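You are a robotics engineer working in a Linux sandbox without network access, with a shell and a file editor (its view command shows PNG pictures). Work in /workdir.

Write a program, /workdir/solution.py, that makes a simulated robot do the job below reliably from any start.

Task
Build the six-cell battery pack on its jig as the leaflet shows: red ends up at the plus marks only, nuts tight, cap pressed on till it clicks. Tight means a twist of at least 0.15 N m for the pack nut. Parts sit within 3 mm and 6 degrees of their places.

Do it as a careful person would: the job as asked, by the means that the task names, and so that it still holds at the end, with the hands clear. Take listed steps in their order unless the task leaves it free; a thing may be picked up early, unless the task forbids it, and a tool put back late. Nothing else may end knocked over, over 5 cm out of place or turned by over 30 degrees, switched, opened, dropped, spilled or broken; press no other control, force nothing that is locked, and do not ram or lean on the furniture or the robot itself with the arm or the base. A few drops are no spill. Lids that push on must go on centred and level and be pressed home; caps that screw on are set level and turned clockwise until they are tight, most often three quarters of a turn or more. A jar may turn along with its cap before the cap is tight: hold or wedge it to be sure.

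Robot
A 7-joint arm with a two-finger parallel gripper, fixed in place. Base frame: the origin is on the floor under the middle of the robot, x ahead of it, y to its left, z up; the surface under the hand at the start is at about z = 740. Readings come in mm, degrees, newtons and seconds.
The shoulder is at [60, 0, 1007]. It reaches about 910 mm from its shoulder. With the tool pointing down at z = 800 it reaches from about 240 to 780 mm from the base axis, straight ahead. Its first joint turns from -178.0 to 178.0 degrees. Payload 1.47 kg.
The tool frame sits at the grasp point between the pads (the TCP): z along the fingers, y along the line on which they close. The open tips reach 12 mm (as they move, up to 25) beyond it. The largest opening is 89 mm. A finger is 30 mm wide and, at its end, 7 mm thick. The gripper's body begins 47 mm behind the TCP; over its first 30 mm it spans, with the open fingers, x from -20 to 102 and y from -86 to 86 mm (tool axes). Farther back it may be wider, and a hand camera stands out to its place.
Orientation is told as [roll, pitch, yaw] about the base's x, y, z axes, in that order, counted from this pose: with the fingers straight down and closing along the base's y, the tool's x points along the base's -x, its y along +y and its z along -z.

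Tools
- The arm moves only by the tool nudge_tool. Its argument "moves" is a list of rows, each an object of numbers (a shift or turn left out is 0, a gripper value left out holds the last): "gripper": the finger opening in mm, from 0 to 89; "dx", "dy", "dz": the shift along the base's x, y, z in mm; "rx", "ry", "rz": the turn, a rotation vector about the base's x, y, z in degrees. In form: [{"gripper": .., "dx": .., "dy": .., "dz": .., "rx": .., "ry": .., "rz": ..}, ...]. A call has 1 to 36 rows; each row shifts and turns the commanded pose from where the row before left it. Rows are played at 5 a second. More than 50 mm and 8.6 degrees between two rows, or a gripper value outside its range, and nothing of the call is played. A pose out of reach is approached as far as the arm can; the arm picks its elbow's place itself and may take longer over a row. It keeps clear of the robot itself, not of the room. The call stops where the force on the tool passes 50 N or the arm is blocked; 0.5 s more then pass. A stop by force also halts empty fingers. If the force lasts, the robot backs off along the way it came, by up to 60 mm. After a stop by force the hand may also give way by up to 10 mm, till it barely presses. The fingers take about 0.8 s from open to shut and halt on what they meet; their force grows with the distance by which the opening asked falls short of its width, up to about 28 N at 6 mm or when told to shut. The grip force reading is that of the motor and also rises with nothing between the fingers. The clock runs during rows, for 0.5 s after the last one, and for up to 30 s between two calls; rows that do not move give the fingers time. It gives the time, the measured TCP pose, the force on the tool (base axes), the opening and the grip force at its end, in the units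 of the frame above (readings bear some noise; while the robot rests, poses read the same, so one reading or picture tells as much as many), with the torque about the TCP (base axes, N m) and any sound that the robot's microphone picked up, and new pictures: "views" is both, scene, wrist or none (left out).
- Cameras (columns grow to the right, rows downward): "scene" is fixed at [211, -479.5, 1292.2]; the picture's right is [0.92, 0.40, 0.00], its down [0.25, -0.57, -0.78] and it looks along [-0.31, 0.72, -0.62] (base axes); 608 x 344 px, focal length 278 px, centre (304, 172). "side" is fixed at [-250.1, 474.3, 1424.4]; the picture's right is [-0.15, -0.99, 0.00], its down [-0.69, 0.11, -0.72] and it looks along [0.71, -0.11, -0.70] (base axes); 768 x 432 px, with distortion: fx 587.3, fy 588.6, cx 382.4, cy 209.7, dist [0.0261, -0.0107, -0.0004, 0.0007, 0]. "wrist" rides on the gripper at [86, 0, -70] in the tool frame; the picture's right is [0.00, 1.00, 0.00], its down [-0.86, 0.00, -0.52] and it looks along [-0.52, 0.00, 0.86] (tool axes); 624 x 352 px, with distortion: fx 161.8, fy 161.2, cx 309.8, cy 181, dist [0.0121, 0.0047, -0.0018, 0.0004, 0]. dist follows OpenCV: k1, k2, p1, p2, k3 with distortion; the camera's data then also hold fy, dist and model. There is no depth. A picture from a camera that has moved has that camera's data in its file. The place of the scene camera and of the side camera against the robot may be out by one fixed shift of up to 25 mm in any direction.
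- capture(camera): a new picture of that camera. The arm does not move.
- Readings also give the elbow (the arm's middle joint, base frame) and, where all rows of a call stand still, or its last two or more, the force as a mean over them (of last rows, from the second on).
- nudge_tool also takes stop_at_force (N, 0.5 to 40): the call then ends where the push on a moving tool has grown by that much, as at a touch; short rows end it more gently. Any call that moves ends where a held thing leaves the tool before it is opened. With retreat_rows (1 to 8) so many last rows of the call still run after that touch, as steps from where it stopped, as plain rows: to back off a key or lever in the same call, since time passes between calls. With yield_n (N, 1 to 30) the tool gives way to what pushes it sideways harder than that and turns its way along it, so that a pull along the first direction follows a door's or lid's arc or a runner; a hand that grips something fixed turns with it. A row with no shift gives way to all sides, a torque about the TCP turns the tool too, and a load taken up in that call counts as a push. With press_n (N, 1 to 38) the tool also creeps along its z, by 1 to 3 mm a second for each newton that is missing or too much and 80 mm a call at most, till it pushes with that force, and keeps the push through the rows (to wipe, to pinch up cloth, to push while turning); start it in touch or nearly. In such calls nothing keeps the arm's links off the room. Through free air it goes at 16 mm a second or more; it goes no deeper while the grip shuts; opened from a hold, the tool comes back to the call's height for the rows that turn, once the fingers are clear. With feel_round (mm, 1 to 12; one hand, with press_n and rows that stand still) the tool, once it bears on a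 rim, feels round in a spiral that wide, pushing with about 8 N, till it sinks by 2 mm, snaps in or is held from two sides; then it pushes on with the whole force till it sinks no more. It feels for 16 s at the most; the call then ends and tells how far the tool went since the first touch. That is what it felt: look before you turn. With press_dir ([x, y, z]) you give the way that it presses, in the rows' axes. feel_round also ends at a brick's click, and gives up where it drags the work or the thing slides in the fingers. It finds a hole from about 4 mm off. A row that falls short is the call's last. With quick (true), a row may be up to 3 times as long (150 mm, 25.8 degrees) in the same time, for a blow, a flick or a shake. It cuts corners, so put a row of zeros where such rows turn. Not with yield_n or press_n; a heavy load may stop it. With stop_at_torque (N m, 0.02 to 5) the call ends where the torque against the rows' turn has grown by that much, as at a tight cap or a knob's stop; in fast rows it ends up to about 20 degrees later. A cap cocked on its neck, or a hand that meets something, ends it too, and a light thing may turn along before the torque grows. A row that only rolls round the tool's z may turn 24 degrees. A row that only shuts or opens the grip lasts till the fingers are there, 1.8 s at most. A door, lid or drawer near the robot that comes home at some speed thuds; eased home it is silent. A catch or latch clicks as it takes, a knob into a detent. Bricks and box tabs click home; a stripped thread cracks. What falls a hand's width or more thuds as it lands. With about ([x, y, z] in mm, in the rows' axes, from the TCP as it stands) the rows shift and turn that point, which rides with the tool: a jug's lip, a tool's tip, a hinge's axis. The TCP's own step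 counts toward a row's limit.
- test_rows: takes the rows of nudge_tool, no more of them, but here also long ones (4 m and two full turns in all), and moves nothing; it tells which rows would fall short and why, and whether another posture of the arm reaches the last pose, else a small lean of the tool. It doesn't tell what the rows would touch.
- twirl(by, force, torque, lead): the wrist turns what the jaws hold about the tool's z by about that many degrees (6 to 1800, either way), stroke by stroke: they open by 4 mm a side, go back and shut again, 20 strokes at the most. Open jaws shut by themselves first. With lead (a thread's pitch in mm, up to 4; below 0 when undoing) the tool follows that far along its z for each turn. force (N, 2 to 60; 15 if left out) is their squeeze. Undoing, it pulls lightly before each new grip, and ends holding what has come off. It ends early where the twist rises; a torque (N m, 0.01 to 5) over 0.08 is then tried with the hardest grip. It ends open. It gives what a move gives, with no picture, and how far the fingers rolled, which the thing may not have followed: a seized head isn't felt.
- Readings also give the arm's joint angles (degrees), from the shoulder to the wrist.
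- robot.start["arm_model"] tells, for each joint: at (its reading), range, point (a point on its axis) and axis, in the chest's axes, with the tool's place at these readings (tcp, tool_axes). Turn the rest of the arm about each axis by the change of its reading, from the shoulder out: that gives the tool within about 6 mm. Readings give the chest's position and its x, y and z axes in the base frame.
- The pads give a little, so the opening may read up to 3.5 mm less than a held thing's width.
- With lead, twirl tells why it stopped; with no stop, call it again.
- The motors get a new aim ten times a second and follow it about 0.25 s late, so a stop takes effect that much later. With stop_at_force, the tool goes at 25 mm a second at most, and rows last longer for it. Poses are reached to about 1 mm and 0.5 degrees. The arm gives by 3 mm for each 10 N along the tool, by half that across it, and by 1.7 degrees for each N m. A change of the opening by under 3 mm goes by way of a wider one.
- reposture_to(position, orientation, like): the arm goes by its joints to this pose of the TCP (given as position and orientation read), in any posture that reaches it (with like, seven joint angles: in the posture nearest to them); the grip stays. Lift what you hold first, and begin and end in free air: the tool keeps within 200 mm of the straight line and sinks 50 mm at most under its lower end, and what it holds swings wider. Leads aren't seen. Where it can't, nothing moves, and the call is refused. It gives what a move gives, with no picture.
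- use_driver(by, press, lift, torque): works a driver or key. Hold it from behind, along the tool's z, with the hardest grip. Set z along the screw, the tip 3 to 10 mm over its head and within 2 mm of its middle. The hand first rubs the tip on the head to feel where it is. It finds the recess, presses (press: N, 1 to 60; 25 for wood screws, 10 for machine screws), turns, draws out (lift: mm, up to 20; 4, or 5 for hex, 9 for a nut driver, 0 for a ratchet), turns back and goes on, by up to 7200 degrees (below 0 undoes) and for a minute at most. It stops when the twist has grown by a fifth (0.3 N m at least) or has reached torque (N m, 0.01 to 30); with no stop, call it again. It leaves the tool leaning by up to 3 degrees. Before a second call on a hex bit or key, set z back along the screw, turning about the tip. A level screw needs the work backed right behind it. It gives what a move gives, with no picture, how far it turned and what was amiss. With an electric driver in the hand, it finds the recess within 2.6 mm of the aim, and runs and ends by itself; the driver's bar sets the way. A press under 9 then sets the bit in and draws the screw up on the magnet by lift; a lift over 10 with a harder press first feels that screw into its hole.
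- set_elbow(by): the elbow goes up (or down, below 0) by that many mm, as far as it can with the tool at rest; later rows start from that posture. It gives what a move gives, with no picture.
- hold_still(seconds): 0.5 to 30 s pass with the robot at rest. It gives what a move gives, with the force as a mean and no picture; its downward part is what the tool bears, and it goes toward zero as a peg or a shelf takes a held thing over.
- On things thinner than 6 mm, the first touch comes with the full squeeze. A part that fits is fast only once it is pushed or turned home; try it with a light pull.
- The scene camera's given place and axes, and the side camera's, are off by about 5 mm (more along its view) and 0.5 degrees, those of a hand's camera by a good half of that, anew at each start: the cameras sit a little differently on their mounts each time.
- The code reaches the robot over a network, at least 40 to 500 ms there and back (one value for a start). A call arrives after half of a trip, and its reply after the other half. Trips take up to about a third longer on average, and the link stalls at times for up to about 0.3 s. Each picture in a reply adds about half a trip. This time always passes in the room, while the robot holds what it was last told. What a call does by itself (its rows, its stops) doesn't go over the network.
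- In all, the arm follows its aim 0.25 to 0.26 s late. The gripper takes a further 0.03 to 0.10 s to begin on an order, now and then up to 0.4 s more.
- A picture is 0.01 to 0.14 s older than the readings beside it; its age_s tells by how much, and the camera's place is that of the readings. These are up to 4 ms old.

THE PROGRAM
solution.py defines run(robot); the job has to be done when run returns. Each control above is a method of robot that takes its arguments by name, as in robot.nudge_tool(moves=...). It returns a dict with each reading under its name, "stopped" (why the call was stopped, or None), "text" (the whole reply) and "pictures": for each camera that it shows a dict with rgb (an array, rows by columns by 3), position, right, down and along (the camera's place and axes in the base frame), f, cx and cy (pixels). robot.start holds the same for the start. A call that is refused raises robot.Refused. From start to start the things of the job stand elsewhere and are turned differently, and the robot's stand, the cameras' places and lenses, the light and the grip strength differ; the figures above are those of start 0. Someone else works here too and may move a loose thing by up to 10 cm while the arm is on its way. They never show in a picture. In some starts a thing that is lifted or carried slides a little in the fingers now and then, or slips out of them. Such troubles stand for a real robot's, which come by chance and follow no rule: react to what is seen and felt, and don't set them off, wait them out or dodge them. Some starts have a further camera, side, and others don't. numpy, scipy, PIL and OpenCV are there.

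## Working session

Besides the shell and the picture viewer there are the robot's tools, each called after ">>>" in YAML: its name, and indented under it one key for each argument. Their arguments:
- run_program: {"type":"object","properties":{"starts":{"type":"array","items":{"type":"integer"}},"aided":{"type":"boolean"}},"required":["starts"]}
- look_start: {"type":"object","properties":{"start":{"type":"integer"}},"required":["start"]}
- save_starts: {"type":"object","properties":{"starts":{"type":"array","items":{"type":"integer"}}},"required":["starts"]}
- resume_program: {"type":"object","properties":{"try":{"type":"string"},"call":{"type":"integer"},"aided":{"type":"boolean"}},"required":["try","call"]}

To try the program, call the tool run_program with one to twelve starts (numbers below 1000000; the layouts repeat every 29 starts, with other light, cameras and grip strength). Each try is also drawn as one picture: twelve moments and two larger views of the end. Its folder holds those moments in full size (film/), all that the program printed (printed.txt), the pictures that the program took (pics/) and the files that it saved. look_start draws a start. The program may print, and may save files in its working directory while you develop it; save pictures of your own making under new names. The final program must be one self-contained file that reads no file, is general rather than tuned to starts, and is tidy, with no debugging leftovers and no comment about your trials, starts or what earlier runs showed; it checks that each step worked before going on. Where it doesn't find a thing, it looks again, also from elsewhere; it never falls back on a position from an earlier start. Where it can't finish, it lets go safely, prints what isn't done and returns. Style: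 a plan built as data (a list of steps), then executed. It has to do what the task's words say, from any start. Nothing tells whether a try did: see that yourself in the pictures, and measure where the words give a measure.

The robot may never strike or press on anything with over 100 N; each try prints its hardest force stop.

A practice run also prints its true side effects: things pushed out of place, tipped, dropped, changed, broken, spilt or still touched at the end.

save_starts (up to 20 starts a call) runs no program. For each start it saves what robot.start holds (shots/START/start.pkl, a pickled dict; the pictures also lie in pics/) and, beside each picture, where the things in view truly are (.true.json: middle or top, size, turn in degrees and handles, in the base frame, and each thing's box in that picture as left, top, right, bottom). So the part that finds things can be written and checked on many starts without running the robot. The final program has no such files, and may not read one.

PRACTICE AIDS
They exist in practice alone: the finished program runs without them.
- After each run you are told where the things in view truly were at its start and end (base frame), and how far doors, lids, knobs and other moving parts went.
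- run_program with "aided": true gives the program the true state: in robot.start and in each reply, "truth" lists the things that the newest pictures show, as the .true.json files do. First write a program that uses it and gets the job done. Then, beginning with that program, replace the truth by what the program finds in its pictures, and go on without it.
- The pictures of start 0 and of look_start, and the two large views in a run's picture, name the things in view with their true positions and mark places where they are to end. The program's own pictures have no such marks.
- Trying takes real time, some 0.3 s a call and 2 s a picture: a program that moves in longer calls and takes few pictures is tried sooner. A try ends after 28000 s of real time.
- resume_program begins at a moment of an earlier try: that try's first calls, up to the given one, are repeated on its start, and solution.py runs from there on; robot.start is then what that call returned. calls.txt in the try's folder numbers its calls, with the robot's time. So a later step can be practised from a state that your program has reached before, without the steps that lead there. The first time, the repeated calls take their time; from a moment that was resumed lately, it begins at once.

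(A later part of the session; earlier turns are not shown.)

```bash
cd /workdir; cat src/g_scout.py; cat w/dev.py; cat w/t33.py; cat w/nt.sh w/mk.sh w/rs.sh; cat w/ed.py
```

```text
# ---------------------------------------------------------------- looking

# Camera places in the jig's frame, the camera's side, and its pitch. Each high one gives a stereo pair.
SURVEY = (((-30, -110, 280), 180, 25), ((-250, -110, 300), 180, 25), ((-220, 30, 300), 180, 30),
          ((-70, -20, 190), 180, 5), ((70, -20, 190), 0, 5), ((60, 30, 280), 0, 20), ((200, -100, 300), 0, 25))
CAMERA_AXES = np.array([[0.0, 1.0, 0.0], [-0.86, 0.0, -0.52], [-0.52, 0.0, 0.86]])
SURE = 0.42
FLOORS = (0, 30, 76)  # What a fallen part may lie on: the bench, the holder, the top of the pack.


class Scout(Mover):
    """Finds the things with the hand camera and keeps track of them."""

    def photo(self):
        """Takes a photo, and doubts the things that it should show but doesn't."""
        photo = self.arm.photo()
        if self.held:
            self.held.T = self.arm.tool @ inverse(self.hold)
        for thing in self.bench.others(self.held):
            if thing.shape.grips and not thing.placed and np.linalg.norm(thing.middle - photo.eye) < 260:
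                edges, colours, amount = evidence(thing, [photo], solids_of(self.bench.others(thing)))
                thing.doubtful |= amount > 25 and edges < 0.25 and colours < 0.4
        return photo

    def look(self, targets, count=2, beyond=72.0, subject=None, facing=None, earlier=()):
        """Photos of the target points, so far beyond the fingers, from sides well apart from each other and earlier ones."""
        point = (targets.min(0) + targets.max(0)) / 2
        outward = self.kinematics.bearing(point)
        views, costs = [], []
        for side, pitch, out in grid(range(-140, 141, 28), (0, 20, -15, 40), (0, 60, -60, 120, -120)):
            R = hand_axes(outward + side, pitch)
            views.append(pose(point - R @ (10, 0, beyond) + spin(Z, outward) @ (out, 0, 0), R))
            costs.append(abs(pitch) / 25 + abs(out) / 30)
        obstacles, blockers = self.bench.obstacles(), solids_of(self.bench.others(subject))
        costs = costs + self.kinematics.strain(views, obstacles)
        eyes = np.array([apply(T, CAMERA) for T in views])
        if facing is not None:
            costs += 25 * np.maximum(0.75 - unit(eyes - point) @ facing, 0)
        hand, photos = finger_solids(OPEN) + PALM, []
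        for _ in range(count):
            order = costs + [gap(T, self.arm.aim)[1] / 120 for T in views]
            for photo in [*earlier, *photos]:
                order += [max(55 - angle(eye - point, photo.eye - point), 0) / 6 for eye in eyes]
            best = (np.inf, None)
            for i in np.argsort(order):
                if order[i] >= best[0]:
                    break
                q = (apply(inverse(views[i]), targets) - CAMERA) @ CAMERA_AXES.T
                seen = (np.abs(q[:, :2]) < q[:, 2:] * (1.5, 0.85)).all(1)
                seen &= ~(blockers + hand.at(views[i])).hide(eyes[i], targets)
                cost = order[i] + 12 * (1 - seen.mean())
                if cost < best[0] and obstacles.gaps(hand_solids(OPEN), [views[i]]).min() > 14:
                    best = (cost, views[i])
            if best[1] is not None:
                self.travel(best[1], OPEN)
                photos.append(self.photo())
        if not photos and beyond < 200:
            return self.look(targets, count, beyond + 50, subject, facing, earlier)
        return photos

    def look_at(self, thing, count=2):
        return self.look(apply(thing.T, thing.shape.spots[:, :3]), count, subject=thing)

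    def spot_jig(self, photos, centre, reach):
        """The best match for the jig; where its arrow is hidden, that is taken to face the robot."""
        best = Thing(JIG, level(centre))
        for _, T in Hull(photos, centre, reach, 4, 20).guesses(JIG, 4):
            for twin in (T, T @ level((0, 0, 0), 180)):
                jig = Thing(JIG, twin)
                fit([jig], photos, [Prior(on_bench(jig).T, (8, 8, 1), (0.1, 0.1, 5))])
                edges, colours, _ = evidence(jig, photos)
                jig.score = edges + 0.3 * colours + 0.03 * np.sign(jig.T[:2, 1] @ jig.T[:2, 3]) - 0.03
                best = max(best, jig, key=lambda thing: thing.score)
        return best

    def find_jig(self):
        """Rises to a good posture and looks round from there until it sees the jig."""
        arm, shoulder = self.arm, self.kinematics.shoulder
        jig = self.spot_jig([arm.photo(arm.robot.start)], (400, 100, TABLE), 520)
        rise = max(1040 - arm.aim[2, 3], 0)
        arm.follow([shifted(arm.aim, rise * share * Z) for share in np.linspace(0, 1, int(rise / 40) + 2)], OPEN)
        first = np.clip(self.kinematics.bearing(arm.aim[:3, 3]), -20, 50)
        for bearing in (first, 45, 10, -25):
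            T = pose(shoulder * (1, 1, 0) + spin(Z, bearing) @ (400, 0, 1020), hand_axes(bearing + 90, 20))
            arm.reposture(T) if bearing is first else arm.glide(T)
            if jig.score < 0.75:
                jig = max(jig, self.spot_jig([arm.photo()], (400, 100, TABLE), 520), key=lambda thing: thing.score)
            if jig.score >= 0.75:
                break
        if jig.score < 0.6:
            raise Trouble("the jig wasn't found")
        self.bench.jig, self.bench.things = jig, [jig]

    def sweep_bench(self):
        """Photos of all the bench round the jig, and its stereo pairs."""
        jig, photos, pairs = self.bench.jig, [], []
        for place, side, pitch in SURVEY:
            R = hand_axes(heading(jig.T[:3, 0]) + side, pitch)
            views = [pose(apply(jig.T, place + step * Y) - R @ CAMERA, R) for step in ((0, 50) if place[2] > 200 else (0,))]
            if self.kinematics.solve(views)[1].min() > -5:
                for T in views:
                    self.travel(T, OPEN)
                    photos.append(self.arm.photo())
                if len(views) == 2:
                    pairs.append(photos[-2:])
        return photos, pairs

    def calibrate(self, photos):
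        """Finds the jig's place and the camera's mount together, from several first guesses."""
        jig, lens, tries = self.bench.jig, self.arm.lens, []
        start = self.spot_jig(photos, jig.middle, 220).T
        for x, y in grid((-5, 0, 5), (-3, 3)):
            jig.T, lens.mount = start @ pose((x, y, 0)), np.eye(4)
            fit([jig], photos, [on_bench(jig)], (8, 6, 5, 4, 3, 2, 2), lens=lens)
            tries.append((evidence(jig, photos)[0], jig.T, lens.mount))
        jig.score, jig.T, lens.mount = max(tries, key=lambda entry: entry[0])
        if jig.score < 0.5:
            raise Trouble("the jig isn't seen clearly")

    def survey(self):
        """Calibrates the camera on the jig, and takes stock of the parts and of all that stands about."""
        bench, jig = self.bench, self.bench.jig
        photos, pairs = self.sweep_bench()
        self.calibrate(photos)
        for pair in pairs:
            bench.add_clutter(pair, photos)
        bench.fence_in()
        hull = Hull(photos, jig.middle, 400, 4)
        bench.things = [jig]
        for shape, count, tries in KIT:
            found = [thing for thing in detect(shape, tries, hull, photos, bench.things, wanted=count) if bench.covers(thing)]
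            found.sort(key=lambda thing: np.linalg.norm(thing.middle - jig.middle) > 360 and thing.score < 0.55)
            bench.things += found[:count]
            for thing in found[:count]:
                thing.doubtful = bool(shape.grips) and thing.score < 0.55
            if shape.grips:
                bench.missing += [Thing(shape, None) for _ in range(len(found), count)]
        firm = [thing for thing in bench.things if thing.score > 0.55 and not thing.shape.small]
        priors = [Prior(thing.T, 2, 0.5) if thing.shape.grips else on_bench(thing) for thing in firm]
        fit(firm, photos, priors, (3, 2, 2), [solids_of(bench.others(thing)) for thing in firm], self.arm.lens)
        for thing in bench.things:
            if not thing.doubtful:
                bench.claim(thing)
        bench.map_bare(hull)

    def examine(self, thing, T):
        """Looks closely for the thing at and round T; if it is there, notes its pose and gives the photos."""
        shape, bench, photos = thing.shape, self.bench, []
        for _ in range(3):
            guess = Thing(shape, T)
            photos += self.look(apply(T, shape.spots[:, :3]), 3 if shape.small and not photos else 2, subject=thing, earlier=photos)
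            hull = Hull(photos, guess.middle, 130, 3, floor=max(-sunk(guess) - 22, 0))
            found = [other for other in detect(shape, 2, hull, photos, bench.others(thing), [T])
                     if bench.covers(other) and other.likeness > 0.25
                     and other.score > SURE * (0.7 if np.linalg.norm(other.middle - guess.middle) < 25 else 1)]
            self.log("examine", thing, guess, found)
            if not found:
                return None
            T, score = found[0].T, found[0].score
            if np.linalg.norm(found[0].middle - guess.middle) > 25:
                photos = []
            elif score > SURE + 0.1 or len(photos) > 3 and (score > SURE or found[0].merit > 0.36):
                thing.T, thing.score, thing.doubtful = T, score, False
                bench.claim(thing)
                return photos
        return None

    def candidates(self, thing, photos, centre, reach, count):
        """The likeliest poses of the thing round the centre, on the bench or on the pack."""
        bench, found = self.bench, []
        for floor in FLOORS if bench.all(HOLDER, True) else FLOORS[:1]:
            hull = Hull(photos, bench.jig.middle, 130, 3, floor=floor) if floor else Hull(photos, centre, reach, 4)
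            found += detect(thing.shape, 2 if floor else count, hull, photos, bench.others(thing))
        return [other.T for other in sorted(found, key=lambda other: -other.merit) if other.merit > 0.27 and bench.covers(other)]

    def leads(self, thing, thorough):
        """Poses in which the thing may be: as last known, then from ever wider looks."""
        bench = self.bench
        if thing.T is not None:
            last = thing.middle
            yield thing.T
            yield from self.candidates(thing, self.look(last[None], 3, 170), last, 240, 5)[:2]
        if thorough:
            yield from self.candidates(thing, self.sweep_bench()[0], bench.jig.middle, ZONE, 12)[:4]

    def locate(self, thing, thorough=True):
        """Finds a loose thing, and gives close photos of it."""
        for T in self.leads(thing, thorough):
            photos = self.examine(thing, T)
            if photos:
                if thing in self.bench.missing:
                    self.bench.missing.remove(thing)
                    self.bench.things.append(thing)
                return photos
            if thing in self.bench.things:
                self.bench.things.remove(thing)
                self.bench.missing.append(thing)
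        thing.T = None
        raise Trouble(f"the {thing.shape.name} wasn't found")

    def settle_doubts(self):
        for thing in [thing for thing in self.bench.things if thing.doubtful]:
            try:
                self.locate(thing, False)
            except Trouble as trouble:
                print(f"Looking round: {trouble}.")

    def log(self, *what):
        pass
from load import *
from scipy.spatial.transform import Rotation as Rot
R0=np.diag([-1.,1.,-1.])
def tool_of(r): return pose(r['position'],Rot.from_euler('xyz',r['orientation'],degrees=True).as_matrix()@R0)
def photos_of(run,lens=None):
    lens=lens or Lens(); out=[]; last=None
    for t,r in pickle.load(open(run+'/log.pkl','rb')):
        if not r: continue
        if 'position' in r: last=r
        if 'wrist' in r.get('pictures',{}):
            p=Photo(r['pictures']['wrist'],tool_of(last),last['gripper_width'],lens); p.tag=t; p.reply=r; out.append(p)
    return out,lens
PAL=np.array([[255,0,0],[255,128,0],[255,255,0],[0,200,0],[0,0,255],[0,0,0],[220,220,220],[160,150,110],[110,140,160],[255,0,255]],np.uint8)
def draw(photo,things,sc=2,crop=None,blockers=Solids(),hand=False,labels=False,gamma=0.75):
    im=PAL[photo.labels] if labels else (255*(photo.rgb/255.)**gamma).astype(np.uint8)
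    im=cv2.resize(im[:,:,::-1],None,fx=sc,fy=sc,interpolation=cv2.INTER_NEAREST if labels else cv2.INTER_CUBIC)
    if hand:
        cs,_=cv2.findContours(cv2.resize(photo.hand.astype(np.uint8),None,fx=sc,fy=sc,interpolation=0),cv2.RETR_LIST,cv2.CHAIN_APPROX_NONE); cv2.drawContours(im,cs,-1,(255,0,255),1)
    for t in things:
        rows=t.shape.outline(apply(inverse(t.T),photo.eye)); px,seen=photo.shows(apply(t.T,rows[:,:3]),t.solids+blockers)
        for u,v in px[seen]:
            cv2.circle(im,(int(((u+.5)*sc-.5)*16),int(((v+.5)*sc-.5)*16)),14,(0,255,0),-1,cv2.LINE_AA,4)
    if crop is not None:
        if len(crop)==2:
            u,v=photo.project(np.array(crop[0],float))[0]; h=crop[1]
            return cv2.getRectSubPix(im,(int(2*h*sc),int(2*h*sc)),(float(np.clip(u,0,623)*sc),float(np.clip(v,0,351)*sc)))
        im=im[int(crop[1]*sc):int(crop[3]*sc),int(crop[0]*sc):int(crop[2]*sc)].copy()
    return im
def desc(T): return '%s yaw %.2f tilt %.2f'%(np.round(T[:3,3],2),heading(T[:3,0]),tilt_of(T))
NAMES={'cell holder':'holder','battery cell':'cell','cell spacer':'spacer','contact board':'board','pack nut':'nut','connector cap':'cap','cell stand':'stand','nut board':'nut tray','pack parts board':'tray'}
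def truth_of(P):
    T={}
    for p in P:
        for t in p.reply.get('truth',[]):
            if t['name'] in NAMES: T[(t['name'],tuple(np.round(np.array(t['centre'])/4)))]=t
    return list(T.values())
def versus(th,TR):
    c=[t for t in TR if NAMES[t['name']]==th.shape.name]
    if not c: return '?'
    t=min(c,key=lambda t:np.linalg.norm(th.middle-t['centre'])); d=th.middle-t['centre']
    if np.linalg.norm(d)>15: return 'FALSE'
    return 'd%s dyaw %.0f tilt %.0f/%d'%(np.round(d,1),wrap(heading(th.T[:3,0])-t['yaw']),tilt_of(th.T),t['tilt'])
def find_jig0(P):
    H=Hull(P,(400,100),520,4,20); out=[]
    for sc,T in H.guesses(JIG,4):
        yaw=heading(T[:3,0])+(180 if T[:2,1]@T[:2,3]<0 else 0)
        j=Thing(JIG,level(np.r_[T[:2,3],740],yaw)); fit([j],P,[Prior(j.T,(8,8,1),(.1,.1,5))],(4,3,2,2)); e=evidence(j,P); out.append((e[0]+0.3*e[1],j))
    return max(out,key=lambda o:o[0])[1]
def ortho(photo,T,xs,ys,z,res=0.5):
    gx,gy=np.meshgrid(np.arange(xs[0],xs[1],res),np.arange(ys[1],ys[0],-res))
    px,_=photo.project(apply(T,np.stack([gx,gy,0*gx+z],-1)))
    im=cv2.remap(photo.rgb,px[...,0].astype(np.float32),px[...,1].astype(np.float32),cv2.INTER_CUBIC)[:,:,::-1].copy()
    for x in range(int(np.ceil(xs[0]/50))*50,xs[1],50):
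        cv2.line(im,(int((x-xs[0])/res),0),(int((x-xs[0])/res),6),(0,255,255)); cv2.putText(im,str(x),(int((x-xs[0])/res)+2,26),0,0.35,(0,255,255))
    for y in range(int(np.ceil(ys[0]/50))*50,ys[1],50):
        cv2.line(im,(0,int((ys[1]-y)/res)),(6,int((ys[1]-y)/res)),(0,255,255)); cv2.putText(im,str(y),(8,int((ys[1]-y)/res)+4),0,0.35,(0,255,255))
    return im
NAMES.update({'cell stand':'cell stand','pack parts board':'parts tray'})
SH={s.name:s for s in (JIG,STAND,TRAY,PEGBOARD,HOLDER,CELL,SPACER,BOARD,NUT,CAP)}
def zoom(P,point,things=(),half=30,sc=3,n=4,labels=False):
    Q=sorted([p for p in P if p.shows(np.array([point],float),margin=12)[1][0]],key=lambda p:np.linalg.norm(p.eye-point))[:n]
    return [draw(p,things,sc,(point,half),labels=labels) for p in Q]+[np.zeros((2*half*sc,2*half*sc,3),np.uint8)]*(n-len(Q))
def photos_at(run,idx,mount=None):
    L=pickle.load(open(run+'/log.pkl','rb')); lens=Lens(); out=[]; last=None
    if mount is not None: lens.mount=mount
    for i,(t,r) in enumerate(L):
        if 'position' in r: last=r
        if i in idx and 'wrist' in r.get('pictures',{}):
            p=Photo(r['pictures']['wrist'],tool_of(last),last['gripper_width'],lens); p.tag=t; p.reply=r; p.i=i; out.append(p)
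    return out,lens
class Fake:
    Refused=Exception
    def __init__(s,st): s.start=st
def builder_at(run,call,first=None):
    S=pickle.load(open(run+'/states.pkl','rb')); st=pickle.loads(S[max(k for k in S if k<=call)])
    L=pickle.load(open(run+'/log.pkl','rb')); s0=pickle.load(open((first or run)+'/log.pkl','rb'))[0][1]
    B=Builder(Fake(dict(s0,**[r for _,r in L[:call+1] if 'position' in r][-1]))); b=B.bench
    for n,T,sc,pl,d in st['things']:
        t=Thing(SH[n],T); t.score,t.placed,t.doubtful=sc,pl,d; b.things.append(t)
    b.jig=b.things[0]; b.missing=[Thing(SH[n],T) for n,T in st['missing']]; b.clutter=st['clutter']; b.bare,b.corner,b.step=st['bare']
    B.arm.lens.mount=st['mount']; B.marks=st['marks']
    return B
from dev import *
import sys
run='/workdir/runs/'+sys.argv[1]
S=pickle.load(open(run+'/states.pkl','rb'))
for k in map(int,sys.argv[2:]):
    k=max(j for j in S if j<=k); st=pickle.loads(S[k]); print(k,st['step'])
    for n,T,sc,pl,d in st['things']:
        if not pl: print('  ',n,desc(T),round(sc,2),d)
    print('   missing',[(n,None if T is None else desc(T)) for n,T in st['missing']])
#!/bin/bash
# compact notes: nt.sh RUN FROM TO [exclude-regex]
awk -v a=${2:-0} -v b=${3:-99999} '{n=substr($1,2)+0; if(n>=a&&n<=b)print}' /workdir/runs/$1/notes.txt | grep -v -E "${4:-zzzz}" | sed -e 's/\.0\([],]\)/\1/g' -e 's/, /,/g' -e 's/ dyaw 0//g' -e 's/ blockers \[\]//' -e 's/; the commanded.*//' -e 's/Trying to [^:]*: //' | cut -c1-170
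#!/bin/bash
cat /workdir/src/*.py /workdir/w/hook.py /workdir/w/xp.py /workdir/w/$1 > /workdir/solution.py
#!/bin/bash
# rs.sh RUN CALL [python statement run after restoring]  -> solution.py that resumes the plan from the step open at CALL
cd /workdir/w; cat ../src/*.py hook.py xp.py b1.py > ../solution.py
cat >> ../solution.py <<EOF
RESUME=('$1',$2)
def tweak(B):
    ${3:-pass}
EOF
def edit(p,*pairs):
    p='/workdir/src/'+p; s=open(p).read()
    for a,b in pairs:
        assert s.count(a)==1,(p,a,s.count(a))
        s=s.replace(a,b)
    open(p,'w').write(s)
```

```bash
cd /workdir; cat w/fin.py; python3 w/fin.py; wc -l solution.py; head -40 solution.py; tail -25 solution.py
```

```text
"""builds the tidy program from src/"""
import glob,re,sys,ast
src=''.join(open(f).read() for f in sorted(glob.glob('/workdir/src/*.py')))
src=src.replace("\n    def log(self, *what):\n        pass\n","")
src=src.replace("            free = arm.reading\n","")
src=src.replace("        why = arm.stopped\n        self.log(\"resists\", why)\n","        why = arm.stopped\n")
src=re.sub(r'^ *(self|builder)\.log\(.*\n','',src,flags=re.M)
doc='''"""Builds the six-cell battery pack on its jig.

The hand camera finds the jig and the parts by matching models of their shapes to its photos. Each part is picked up
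(after being turned over or cleared of neighbours, if need be), felt into its place, and checked there. PLAN, at the
end of the file, lists the steps.
"""
'''
src=doc+src+'''

def run(robot):
    build(Builder(robot))
'''
ast.parse(src)
assert '.log(' not in src.replace('np.log(','')
open(sys.argv[1] if len(sys.argv)>1 else '/workdir/solution.py','w').write(src)
print(len(src.splitlines()),'lines')
2321 lines
2321 solution.py
"""Builds the six-cell battery pack on its jig.

The hand camera finds the jig and the parts by matching models of their shapes to its photos. Each part is picked up
(after being turned over or cleared of neighbours, if need be), felt into its place, and checked there. PLAN, at the
end of the file, lists the steps.
"""
import functools
import itertools
import re
from collections import namedtuple

import cv2
import numpy as np
from scipy import ndimage
from scipy.sparse import coo_array
from scipy.sparse.csgraph import connected_components
from scipy.spatial import ConvexHull, KDTree
from scipy.spatial.transform import Rotation

X, Y, Z = np.eye(3)
TABLE = 740.0
BASE_RADIUS = 160.0


# ---------------------------------------------------------------- geometry

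def unit(v):
    v = np.asarray(v, float)
    return v / np.maximum(np.linalg.norm(v, axis=-1, keepdims=True), 1e-9)


def spin(axis, degrees):
    return cv2.Rodrigues(unit(axis) * np.radians(degrees))[0]


def rotvec(R):
    """The rotation vector of R, in degrees."""
    return Rotation.from_matrix(R).as_rotvec(degrees=True)


        try:
            step.action(builder, *step.arguments)
            return True
        except Trouble as trouble:
            print(f"Trying to {step.text}: {trouble}.")
        for remedy in (builder.recover, builder.recover, builder.abandon):
            try:
                remedy()
                break
            except Trouble as trouble:
                print(f"Freeing the hand: {trouble}.")
    return False


def build(builder):
    for number, step in enumerate(PLAN):
        if not attempt(builder, step):
            attempt(builder, PLAN[-1])
            print("Not done: " + "; ".join(step.text for step in PLAN[number:-1]) + ".")
            return
    print("The pack is built.")


def run(robot):
    build(Builder(robot))
```

>>> run_program:
  starts: [136,137]

```text
start 136: the program ran to its end; ended at 1489 s after 593 calls; force stops 0; side effects: none; picture: runs/037_start136/film.png
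truly, at the start (base frame, mm): cell holder middle [581.0, 468.0, 783.0], turned -59.0 degrees; battery cell middle [301.0, 520.0, 780.0], turned -62.0 degrees; battery cell middle [326.0, 474.0, 780.0], turned -62.0 degrees; battery cell middle [357.0, 585.0, 775.0], turned -89.0 degrees; battery cell middle [372.0, 499.0, 780.0], turned -62.0 degrees; battery cell middle [500.0, 611.0, 775.0], turned -116.0 degrees; battery cell middle [417.0, 524.0, 780.0], turned -62.0 degrees; cell spacer middle [462.0, 278.0, 760.0], turned -51.0 degrees; contact board middle [322.0, 367.0, 757.0], turned 124.0 degrees; pack nut middle [736.0, 235.0, 746.0], turned -34.0 degrees; pack nut middle [512.0, 396.0, 754.0], turned -97.0 degrees; connector cap middle [508.0, 121.0, 748.0], turned 168.0 degrees; pack parts board middle [437.0, 259.0, 747.0], turned -51.0 degrees; cell stand middle [359.0, 522.0, 750.0], turned -62.0 degrees; black plug middle [230.0, 598.0, 747.0], turned -45.0 degrees
truly, at the end (base frame, mm): cell holder middle [520.0, 364.0, 791.0], turned -45.0 degrees; battery cell middle [529.0, 355.0, 787.0], turned 158.0 degrees; battery cell middle [478.0, 407.0, 787.0], turned -147.0 degrees; battery cell middle [563.0, 321.0, 787.0], turned 11.0 degrees; battery cell middle [495.0, 390.0, 787.0], turned -161.0 degrees; battery cell middle [512.0, 372.0, 787.0], turned 169.0 degrees; battery cell middle [546.0, 338.0, 787.0], turned -13.0 degrees; cell spacer middle [520.0, 364.0, 815.0], turned -45.0 degrees; contact board middle [520.0, 364.0, 830.0], turned -45.0 degrees; pack nut middle [462.0, 422.0, 831.0], turned -7.0 degrees; pack nut middle [578.0, 306.0, 831.0], turned 91.0 degrees; connector cap middle [520.0, 364.0, 835.0], turned 135.0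 degrees; pack parts board middle [437.0, 259.0, 747.0], turned -51.0 degrees; nut board middle [631.0, 218.0, 747.0], turned -45.0 degrees; cell stand middle [359.0, 521.0, 750.0], turned -62.0 degrees; battery pack leaflet middle [777.0, 507.0, 873.0], turned -43.0 degrees
Looking round: the cell wasn't found.
Looking round: the cap wasn't found.
The pack is built.

start 137: the program ran to its end; ended at 1079 s after 384 calls; force stops 0; side effects: none; picture: runs/037_start137/film.png
truly, at the start (base frame, mm): cell holder middle [510.0, 509.0, 783.0], turned -49.0 degrees; battery cell middle [321.0, 461.0, 780.0], turned -44.0 degrees; battery cell middle [337.0, 346.0, 775.0], turned 133.0 degrees; battery cell middle [274.0, 513.0, 775.0], turned -147.0 degrees; battery cell middle [395.0, 462.0, 780.0], turned -44.0 degrees; battery cell middle [323.0, 568.0, 775.0], turned 153.0 degrees; battery cell middle [431.0, 500.0, 780.0], turned -44.0 degrees; cell spacer middle [454.0, 273.0, 760.0], turned -48.0 degrees; contact board middle [420.0, 178.0, 755.0], turned 135.0 degrees; pack nut middle [575.0, 238.0, 746.0], turned 57.0 degrees; pack nut middle [685.0, 340.0, 746.0], turned -9.0 degrees; connector cap middle [565.0, 100.0, 748.0], turned 98.0 degrees; black plug middle [230.0, 598.0, 747.0], turned -45.0 degrees; yellow plug middle [208.0, 647.0, 747.0], turned -45.0 degrees; cell stand middle [376.0, 480.0, 750.0], turned -44.0 degrees; red plug middle [180.0, 690.0, 747.0], turned -45.0 degrees
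truly, at the end (base frame, mm): cell holder middle [520.0, 364.0, 791.0], turned -45.0 degrees; battery cell middle [562.0, 322.0, 787.0], turned -146.0 degrees; battery cell middle [478.0, 407.0, 787.0], turned 32.0 degrees; battery cell middle [545.0, 339.0, 787.0], turned 128.0 degrees; battery cell middle [494.0, 390.0, 787.0], turned -148.0 degrees; battery cell middle [511.0, 373.0, 787.0], turned 110.0 degrees; battery cell middle [528.0, 356.0, 787.0], turned -146.0 degrees; cell spacer middle [520.0, 364.0, 815.0], turned -45.0 degrees; contact board middle [520.0, 365.0, 830.0], turned -45.0 degrees; pack nut middle [462.0, 422.0, 831.0], turned 171.0 degrees; pack nut middle [578.0, 306.0, 831.0], turned -136.0 degrees; connector cap middle [520.0, 365.0, 835.0], turned -45.0 degrees; pack parts board middle [432.0, 252.0, 747.0], turned -48.0 degrees; cell stand middle [376.0, 480.0, 750.0], turned -44.0 degrees; nut board middle [631.0, 218.0, 747.0], turned -45.0 degrees; battery pack leaflet middle [712.0, 578.0, 873.0], turned -62.0 degrees
The pack is built.
```

```bash
cd /workdir/w; ./nt.sh 036_start124 0 400 | head -50; echo; python3 t33.py 036_start124 119
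```

```text
#0 t0 === find the jig and the parts
#31 t39 === put the holder in the jig
#36 t79 examine cell at [240,566,782]: 0.72/1.02 [240,566,781] d[1.3 0.8 1.4] tilt 180/180
#41 t88 examine cell at [206,526,781]: 0.75/1.01 [207,526,781] d[1.9 0.1 1.5] tilt 180/180
#46 t98 examine cell at [133,521,781]: 0.73/0.95 [133,521,782] d[1.  0.3 1.6] tilt 180/180
#53 t113 examine cap at [486,195,749]: 0.76/0.70 [485,195,748] d[0.4 0.2 0.1] dyaw -180 tilt 0/0
#60 t128 examine holder at [499,593,784]: 0.62/0.63 [499,592,785] d[0.7 0.4 1.6] dyaw -0 tilt 0/0
#60 t128 marks [nan,nan,nan,nan,nan,nan] [-0.13,-0.14,-0.15,-0.13,-0.12,-0.15]
#63 t136 marks [nan,-0.03,0.51,-0.04,0.51,nan] [-0.13,-0.14,-0.15,-0.13,-0.12,-0.15]
#63 t136 move none
#63 t136 move none
#63 t136 move none
#63 t136 move none
#63 t136 move none
#63 t136 move none
#63 t136 move none
#63 t136 move none
#63 t136 !! the holder can't be gripped where it lies.
#69 t158 examine holder at [499,592,785]: 0.61/0.62 [499,593,784] d[0.8 0.6 1.4] dyaw -0 tilt 0/0
#69 t158 marks [nan,nan,nan,nan,nan,nan] [-0.14,-0.14,-0.14,-0.13,-0.11,-0.13]
#72 t166 marks [nan,-0.05,0.5,-0.03,0.51,nan] [-0.14,-0.14,-0.14,-0.13,-0.11,-0.13]
#72 t166 move none
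#72 t166 move none
#72 t166 move none
#72 t166 move none
#72 t166 move none
#72 t166 move none
#72 t166 move none
#72 t166 move none
#72 t166 !! the holder can't be gripped where it lies.
#78 t186 examine holder at [499,593,784]: 0.60/0.62 [499,592,784] d[1.1 0.2 1.3] dyaw -0 tilt 0/0
#78 t186 marks [nan,nan,nan,nan,nan,nan] [-0.12,-0.15,-0.17,-0.2,nan,nan]
#81 t194 marks [nan,-0.04,0.5,-0.04,0.51,nan] [-0.12,-0.15,-0.17,-0.2,nan,nan]
#81 t194 move none
#81 t194 move none
#81 t194 move none
#81 t194 move none
#81 t194 move none
#81 t194 move none
#81 t194 move none
#81 t194 move none
#81 t194 !! the holder can't be gripped where it lies.
#87 t217 examine holder at [499,592,784]: 0.57/0.63 [499,592,784] d[1.2 0.1 1.4] dyaw -0 tilt 0/0
#87 t217 marks [nan,nan,nan,nan,nan,nan] [-0.16,-0.17,-0.2,-0.21,nan,nan]
#90 t227 marks [nan,-0.04,0.5,-0.03,0.51,nan] [-0.16,-0.17,-0.2,-0.21,nan,nan]
#90 t227 move none
#90 t227 move none
#90 t227 move none
#90 t227 move none
#90 t227 move none

31 put the holder in the jig
   jig [415.   470.49 740.  ] yaw -44.96 tilt 0.00 0.76 False
   holder [499.42 592.85 740.8 ] yaw 133.78 tilt 0.23 0.71 False
   spacer [314.37 381.33 755.49] yaw 136.41 tilt 0.30 0.79 False
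   board [241.56 352.85 752.39] yaw 143.49 tilt 3.46 0.61 False
   cell [164.48 668.42 776.03] yaw -1.84 tilt 0.11 0.72 False
   cell [369.01 759.65 776.54] yaw -29.26 tilt 0.30 0.68 False
   cell [172.34 486.71 780.3 ] yaw 7.05 tilt 0.25 0.69 False
   cell [240.42 565.72 781.01] yaw 6.78 tilt 180.00 0.47 True
   cell [206.44 526.22 780.16] yaw 7.27 tilt 180.00 0.44 True
   cell [133.21 521.01 780.26] yaw 128.63 tilt 180.00 0.41 True
   cell stand [186.75 543.28 740.01] yaw 139.17 tilt 0.00 0.71 False
   parts tray [292.68 358.77 739.99] yaw 136.59 tilt 0.00 0.56 False
   nut tray [526.25 324.13 740.  ] yaw 134.99 tilt 0.00 0.84 False
   cap [486.13 195.04 741.31] yaw -5.50 tilt 0.00 0.5 True
   nut [403.85 384.95 740.29] yaw 165.29 tilt 4.55 0.84 False
   nut [556.56 432.33 740.44] yaw -42.68 tilt 0.00 0.79 False
   missing []
```

```bash
cd /workdir; cat src/d_arm.py; cat w/t20.py; cat w/load.py
```

```text
# ---------------------------------------------------------------- the arm

TOOL_DOWN = np.diag([-1.0, 1.0, -1.0])
CAMERA = np.array([86.0, 0.0, -70.0])
WRIST_RADIUS = 75.0


class Trouble(Exception):
    """A step didn't go as intended."""


def hand_axes(bearing, pitch=0.0, roll=0.0):
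    """Tool axes with the camera toward the bearing; pitch lifts the camera (31 makes it look straight down)."""
    return spin(Z, bearing + 180) @ spin(Y, pitch) @ spin(X, roll) @ TOOL_DOWN


class Kinematics:
    def __init__(self, start):
        model = start["arm_model"]
        chest = np.array(start["chest position"], float)
        self.at = np.array(model["at"], float)
        self.range = np.array(model["range"], float)
        self.points = np.array(model["point"], float) + chest
        self.axes = unit(model["axis"])
        u, _, vt = np.linalg.svd(np.array(model["tool_axes"], float).T)
        self.tcp = pose(np.array(model["tcp"]) + chest, u @ vt)
        self.shoulder = self.points[0]
        self.cross = np.array([np.cross(np.eye(3), a) for a in self.axes])

    def forward(self, joints):
        """Tool poses, and the joints' points and axes, for rows of joint angles."""
        turns = np.radians(joints - self.at)
        R, p = np.tile(np.eye(3), (len(joints), 1, 1)), np.zeros((len(joints), 3))
        points, axes = [], []
        for i, K in enumerate(self.cross):
            points.append(R @ self.points[i] + p)
            axes.append(R @ self.axes[i])
            a = turns[:, i, None, None]
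            R = R @ (np.eye(3) + np.sin(a) * K + (1 - np.cos(a)) * (K @ K))
            p = points[-1] - R @ self.points[i]
        return R @ self.tcp[:3, :3], R @ self.tcp[:3, 3] + p, np.stack(points, 1), np.stack(axes, 1)

    def bearing(self, p):
        return heading(p[:2] - self.shoulder[:2])

    def solve(self, poses):
        """Elbow-up joint angles for the poses, and how many degrees each has to spare (below 0: out of reach)."""
        poses = np.array(poses).reshape(-1, 4, 4)
        wrist = poses[:, :3, 3] - 150 * poses[:, :3, 2] - self.shoulder
        joints = np.tile([0.0, 10.0, 0.0, 110.0, 0.0, 60.0, 0.0], (len(poses), 1))
        joints[:, 0] = np.degrees(np.arctan2(wrist[:, 1], wrist[:, 0]))
        joints[:, 6] = wrap(joints[:, 0] - np.degrees(np.arctan2(poses[:, 1, 0], poses[:, 0, 0])))
        free = [0, 1, 3, 4, 5, 6]
        for _ in range(25):
            R, p, points, axes = self.forward(joints)
            miss = np.c_[(poses[:, :3, 3] - p) / 300, Rotation.from_matrix(poses[:, :3, :3] @ R.transpose(0, 2, 1)).as_rotvec()]
            J = np.concatenate([np.cross(axes, p[:, None] - points) / 300, axes], 2)[:, free]
            step = np.linalg.solve(J @ J.transpose(0, 2, 1) + 1e-3 * np.eye(6), J @ miss[..., None])[..., 0]
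            joints[:, free] += np.degrees(step / np.maximum(1, np.abs(step).max(1, keepdims=True) / 0.4))
        joints[:, 6] = wrap(joints[:, 6])
        spare = np.minimum(joints - self.range[:, 0], self.range[:, 1] - joints)
        spare[:, 1] = np.minimum(joints[:, 1] + 45, spare[:, 1])
        spare[:, 3] = np.minimum(joints[:, 3] - 25, spare[:, 3] + 3)
        spare[:, 6] -= 25
        return joints, np.where(np.linalg.norm(miss, axis=1) < 0.004, spare.min(1), -90)

    def strain(self, poses, obstacles):
        """A cost for each pose that grows toward the ends of the arm's reach, and as the wrist comes near to things."""
        joints, spare = self.solve(poses)
        spare = np.minimum(spare, obstacles.distances(self.forward(joints)[2][:, 5]) - WRIST_RADIUS)
        return np.where(spare < 0, np.inf, (np.maximum(30 - spare, 0) / 10) ** 2 + np.abs(joints[:, 6]) / 150)

    def within_reach(self, poses):
        """The poses, each moved toward the shoulder or away from it if the arm needs that."""
        poses, steps = list(poses), sorted(range(-150, 121, 10), key=abs)
        for i in np.flatnonzero(self.solve(poses)[1] < 0):
            outward = unit((poses[i][:3, 3] - self.shoulder) * (1, 1, 0))
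            tries = [shifted(poses[i], step * outward) for step in steps]
            poses[i] = tries[np.argmax(self.solve(tries)[1] > 0)]
        return poses

    def split(self, T, wrist):
        """A tool pose as a lean (rotation vector) and a camera bearing from the outward direction that suits the wrist angle."""
        lean = swing(-Z, T[:3, 2])
        return rotvec(lean), wrap(heading(lean.T @ T[:3, 0]) - self.bearing(T[:3, 3]) + wrist) - wrist

    def between(self, A, B, wrist, step, turn=7.5):
        """Poses from A to B, on an arc round the shoulder; from its angle at A, the wrist turns the way that keeps off its stop."""
        ends = []
        for T, angle_there in ((A, wrist), (B, self.solve(B)[0][0, 6])):
            lean, roll = self.split(T, angle_there)
            ends.append(np.r_[np.linalg.norm((T[:3, 3] - self.shoulder)[:2]), T[2, 3], self.bearing(T[:3, 3]), roll, lean])
        change = ends[1] - ends[0]
        if abs(wrap(change[3])) < 20:
            change[3] = wrap(change[3])
        length = np.linalg.norm([*change[:2], np.radians(change[2]) * max(ends[0][0], ends[1][0])])
        n = np.ceil(max(1, length / step, (abs(change[2] + change[3]) + np.linalg.norm(change[4:])) / turn))
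        poses = []
        for radius, z, bearing, roll, *lean in ends[0] + np.outer(np.arange(1, n + 1) / n, change):
            place = self.shoulder * (1, 1, 0) + spin(Z, bearing) @ (radius, 0, z)
            poses.append(pose(place, cv2.Rodrigues(np.radians(lean))[0] @ hand_axes(bearing + roll)))
        return poses


class Arm:
    """The robot's controls, with the pose last commanded kept beside the pose read."""

    def __init__(self, robot):
        self.robot = robot
        self.reading = robot.start
        self.kinematics = Kinematics(robot.start)
        self.lens = Lens()
        self.aim, self.trust = self.tool, 1
        self.heard = ""

    @property
    def tool(self):
        R = Rotation.from_euler("xyz", self.reading["orientation"], degrees=True).as_matrix()
        return pose(self.reading["position"], R @ TOOL_DOWN)

    @property
    def opening(self):
        return self.reading["gripper_width"]

    @property
    def contorted(self):
        """Whether the arm is far from its elbow-up posture for the pose it is in."""
        usual = self.kinematics.solve(self.tool)[0][0]
        return np.abs(usual - self.reading["joint angles"])[[1, 3, 5]].max() > 60

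    @property
    def stopped(self):
        return self.reading.get("stopped") or "the pose is out of reach"

    def call(self, name, **arguments):
        try:
            reply = getattr(self.robot, name)(**arguments)
        except self.robot.Refused as refusal:
            raise Trouble(f"{name} was refused: {refusal}") from None
        if "position" in reply:
            self.reading = reply
        self.heard += str(reply.get("heard") or "")
        return reply

    def lose_aim(self):
        self.aim, self.trust = self.tool, 1

    def photo(self, reply=None):
        reply = reply or self.call("capture", camera="wrist")
        return Photo(reply["pictures"]["wrist"], self.tool, self.opening, self.lens)

    def rows(self, poses):
        rows = []
        for A, B in zip([self.aim] + poses, poses):
            values = np.r_[B[:3, 3].round(1) - A[:3, 3].round(1), rotvec(B[:3, :3] @ A[:3, :3].T)]
            rows.append(dict(zip(("dx", "dy", "dz", "rx", "ry", "rz"), map(float, values.round(4)))))
        return rows

    def follow(self, poses, grip=None, **options):
        """Plays the poses in order; tells whether the last was reached without a stop.

        Each move ends a little off at random, so the commanded pose is taken from the mean over the last few.
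        """
        legs, poses = zip([self.aim] + poses, poses), []
        for A, B in legs:
            n = int(np.ceil(max(np.divide(gap(A, B), (48, 8.2)))))
            poses += [blend(A, B, k / n) for k in range(1, n)] + [B]
        for first in range(0, len(poses), 36):
            part = poses[first:first + 36]
            rows = self.rows(part)
            if grip is not None:
                rows[0]["gripper"] = float(grip)
            reply = self.call("nudge_tool", moves=rows, **options)
            if reply["stopped"] or "out of reach" in reply["text"]:
                self.lose_aim()
                return False
            self.aim = part[-1]
        self.trust = 1 if "press_n" in options else min(self.trust + 1, 4)
        self.aim = blend(self.aim, self.tool, 1 / self.trust)
        return True

    def between(self, A, B, step):
        return self.kinematics.between(A, B, self.reading["joint angles"][6], step)

    def line(self, target, step=40.0, rest=0, **options):
        return self.follow(self.between(self.aim, target, step) + [target] * rest, **options)

    def go(self, poses, grip=None):
        """A move through free air."""
        if not self.follow(poses, grip):
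            raise Trouble(f"a move ended early: {self.stopped}")

    def glide(self, target, step=40.0):
        self.go(self.between(self.aim, target, step) + [target])

    def grip(self, opening, rows=1):
        self.call("nudge_tool", moves=[{"gripper": float(opening)}] * rows)
        return self.opening

    def raise_elbow(self):
        """Brings the elbow back up if it has drifted to one side, where the wrist would run out of range."""
        if abs(self.reading["joint angles"][2]) > 30:
            self.call("set_elbow", by=300)

    def reposture(self, T):
        """Goes to the pose by the joints, with the elbow up."""
        angles = Rotation.from_matrix(T[:3, :3] @ TOOL_DOWN).as_euler("xyz", degrees=True)
        self.call("reposture_to", position=T[:3, 3].tolist(), orientation=angles.tolist(),
                  like=self.kinematics.solve(T)[0][0].tolist())
        self.lose_aim()
from dev import *
import sys
def topview(B,half=480,sc=0.8):
    b=B.bench; c=b.jig.T[:2,3]; n=int(2*half*sc); im=np.zeros((n,n,3),np.uint8)
    gx,gy=np.meshgrid(np.arange(n),np.arange(n)); P=np.stack([c[0]+half-gy/sc,c[1]+half-gx/sc],-1)
    im[b.room(P)>0]=(70,50,40)
    px=lambda p:(int((c[1]+half-p[1])*sc),int((c[0]+half-p[0])*sc))
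    for t in b.things:
        for p in apply(t.T,t.shape.skin): cv2.circle(im,px(p),0,(200,200,200))
    for p in b.clutter[np.argsort(b.clutter[:,2])]:
        col=cv2.applyColorMap(np.array([[np.clip((p[2]-740),0,255)]],np.uint8),cv2.COLORMAP_JET)[0,0]
        cv2.circle(im,px(p),2,col.tolist(),-1)
    return im,px
if __name__=='__main__':
    B=builder_at('../runs/026_start11',152); im,px=topview(B)
    T=pose((478,192,824),spin(Z,-138)@TOOL_DOWN)
    for p in apply(T,HOUSING.skin(10)): 
        if p[2]<900: cv2.circle(im,px(p),1,(255,0,255),-1)
    P,lens=photos_at('../runs/026_start11',range(0,40)); print([(p.i,p.eye.round()) for p in P])
    ims=[cv2.resize(np.vstack([draw(p,[],1),draw(p,[],1,labels=True)]),None,fx=.545,fy=.545) for p in P[2:6]]
    side=np.vstack([np.hstack(ims[:2]),np.hstack(ims[2:4])])
    cv2.imwrite('o1.png',np.hstack([im,side[:768]]))
import glob,sys,pickle,cv2,numpy as np
def source(upto='z'):
    return ''.join(open(f).read() for f in sorted(glob.glob('/workdir/src/*.py')) if f.split('/')[-1][0]<=upto)
open('/tmp/sol_dev.py','w').write(source()); sys.path.insert(0,'/tmp'); sys.path.insert(0,'/workdir/w')
from sol_dev import *
from sheet import sheet
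```

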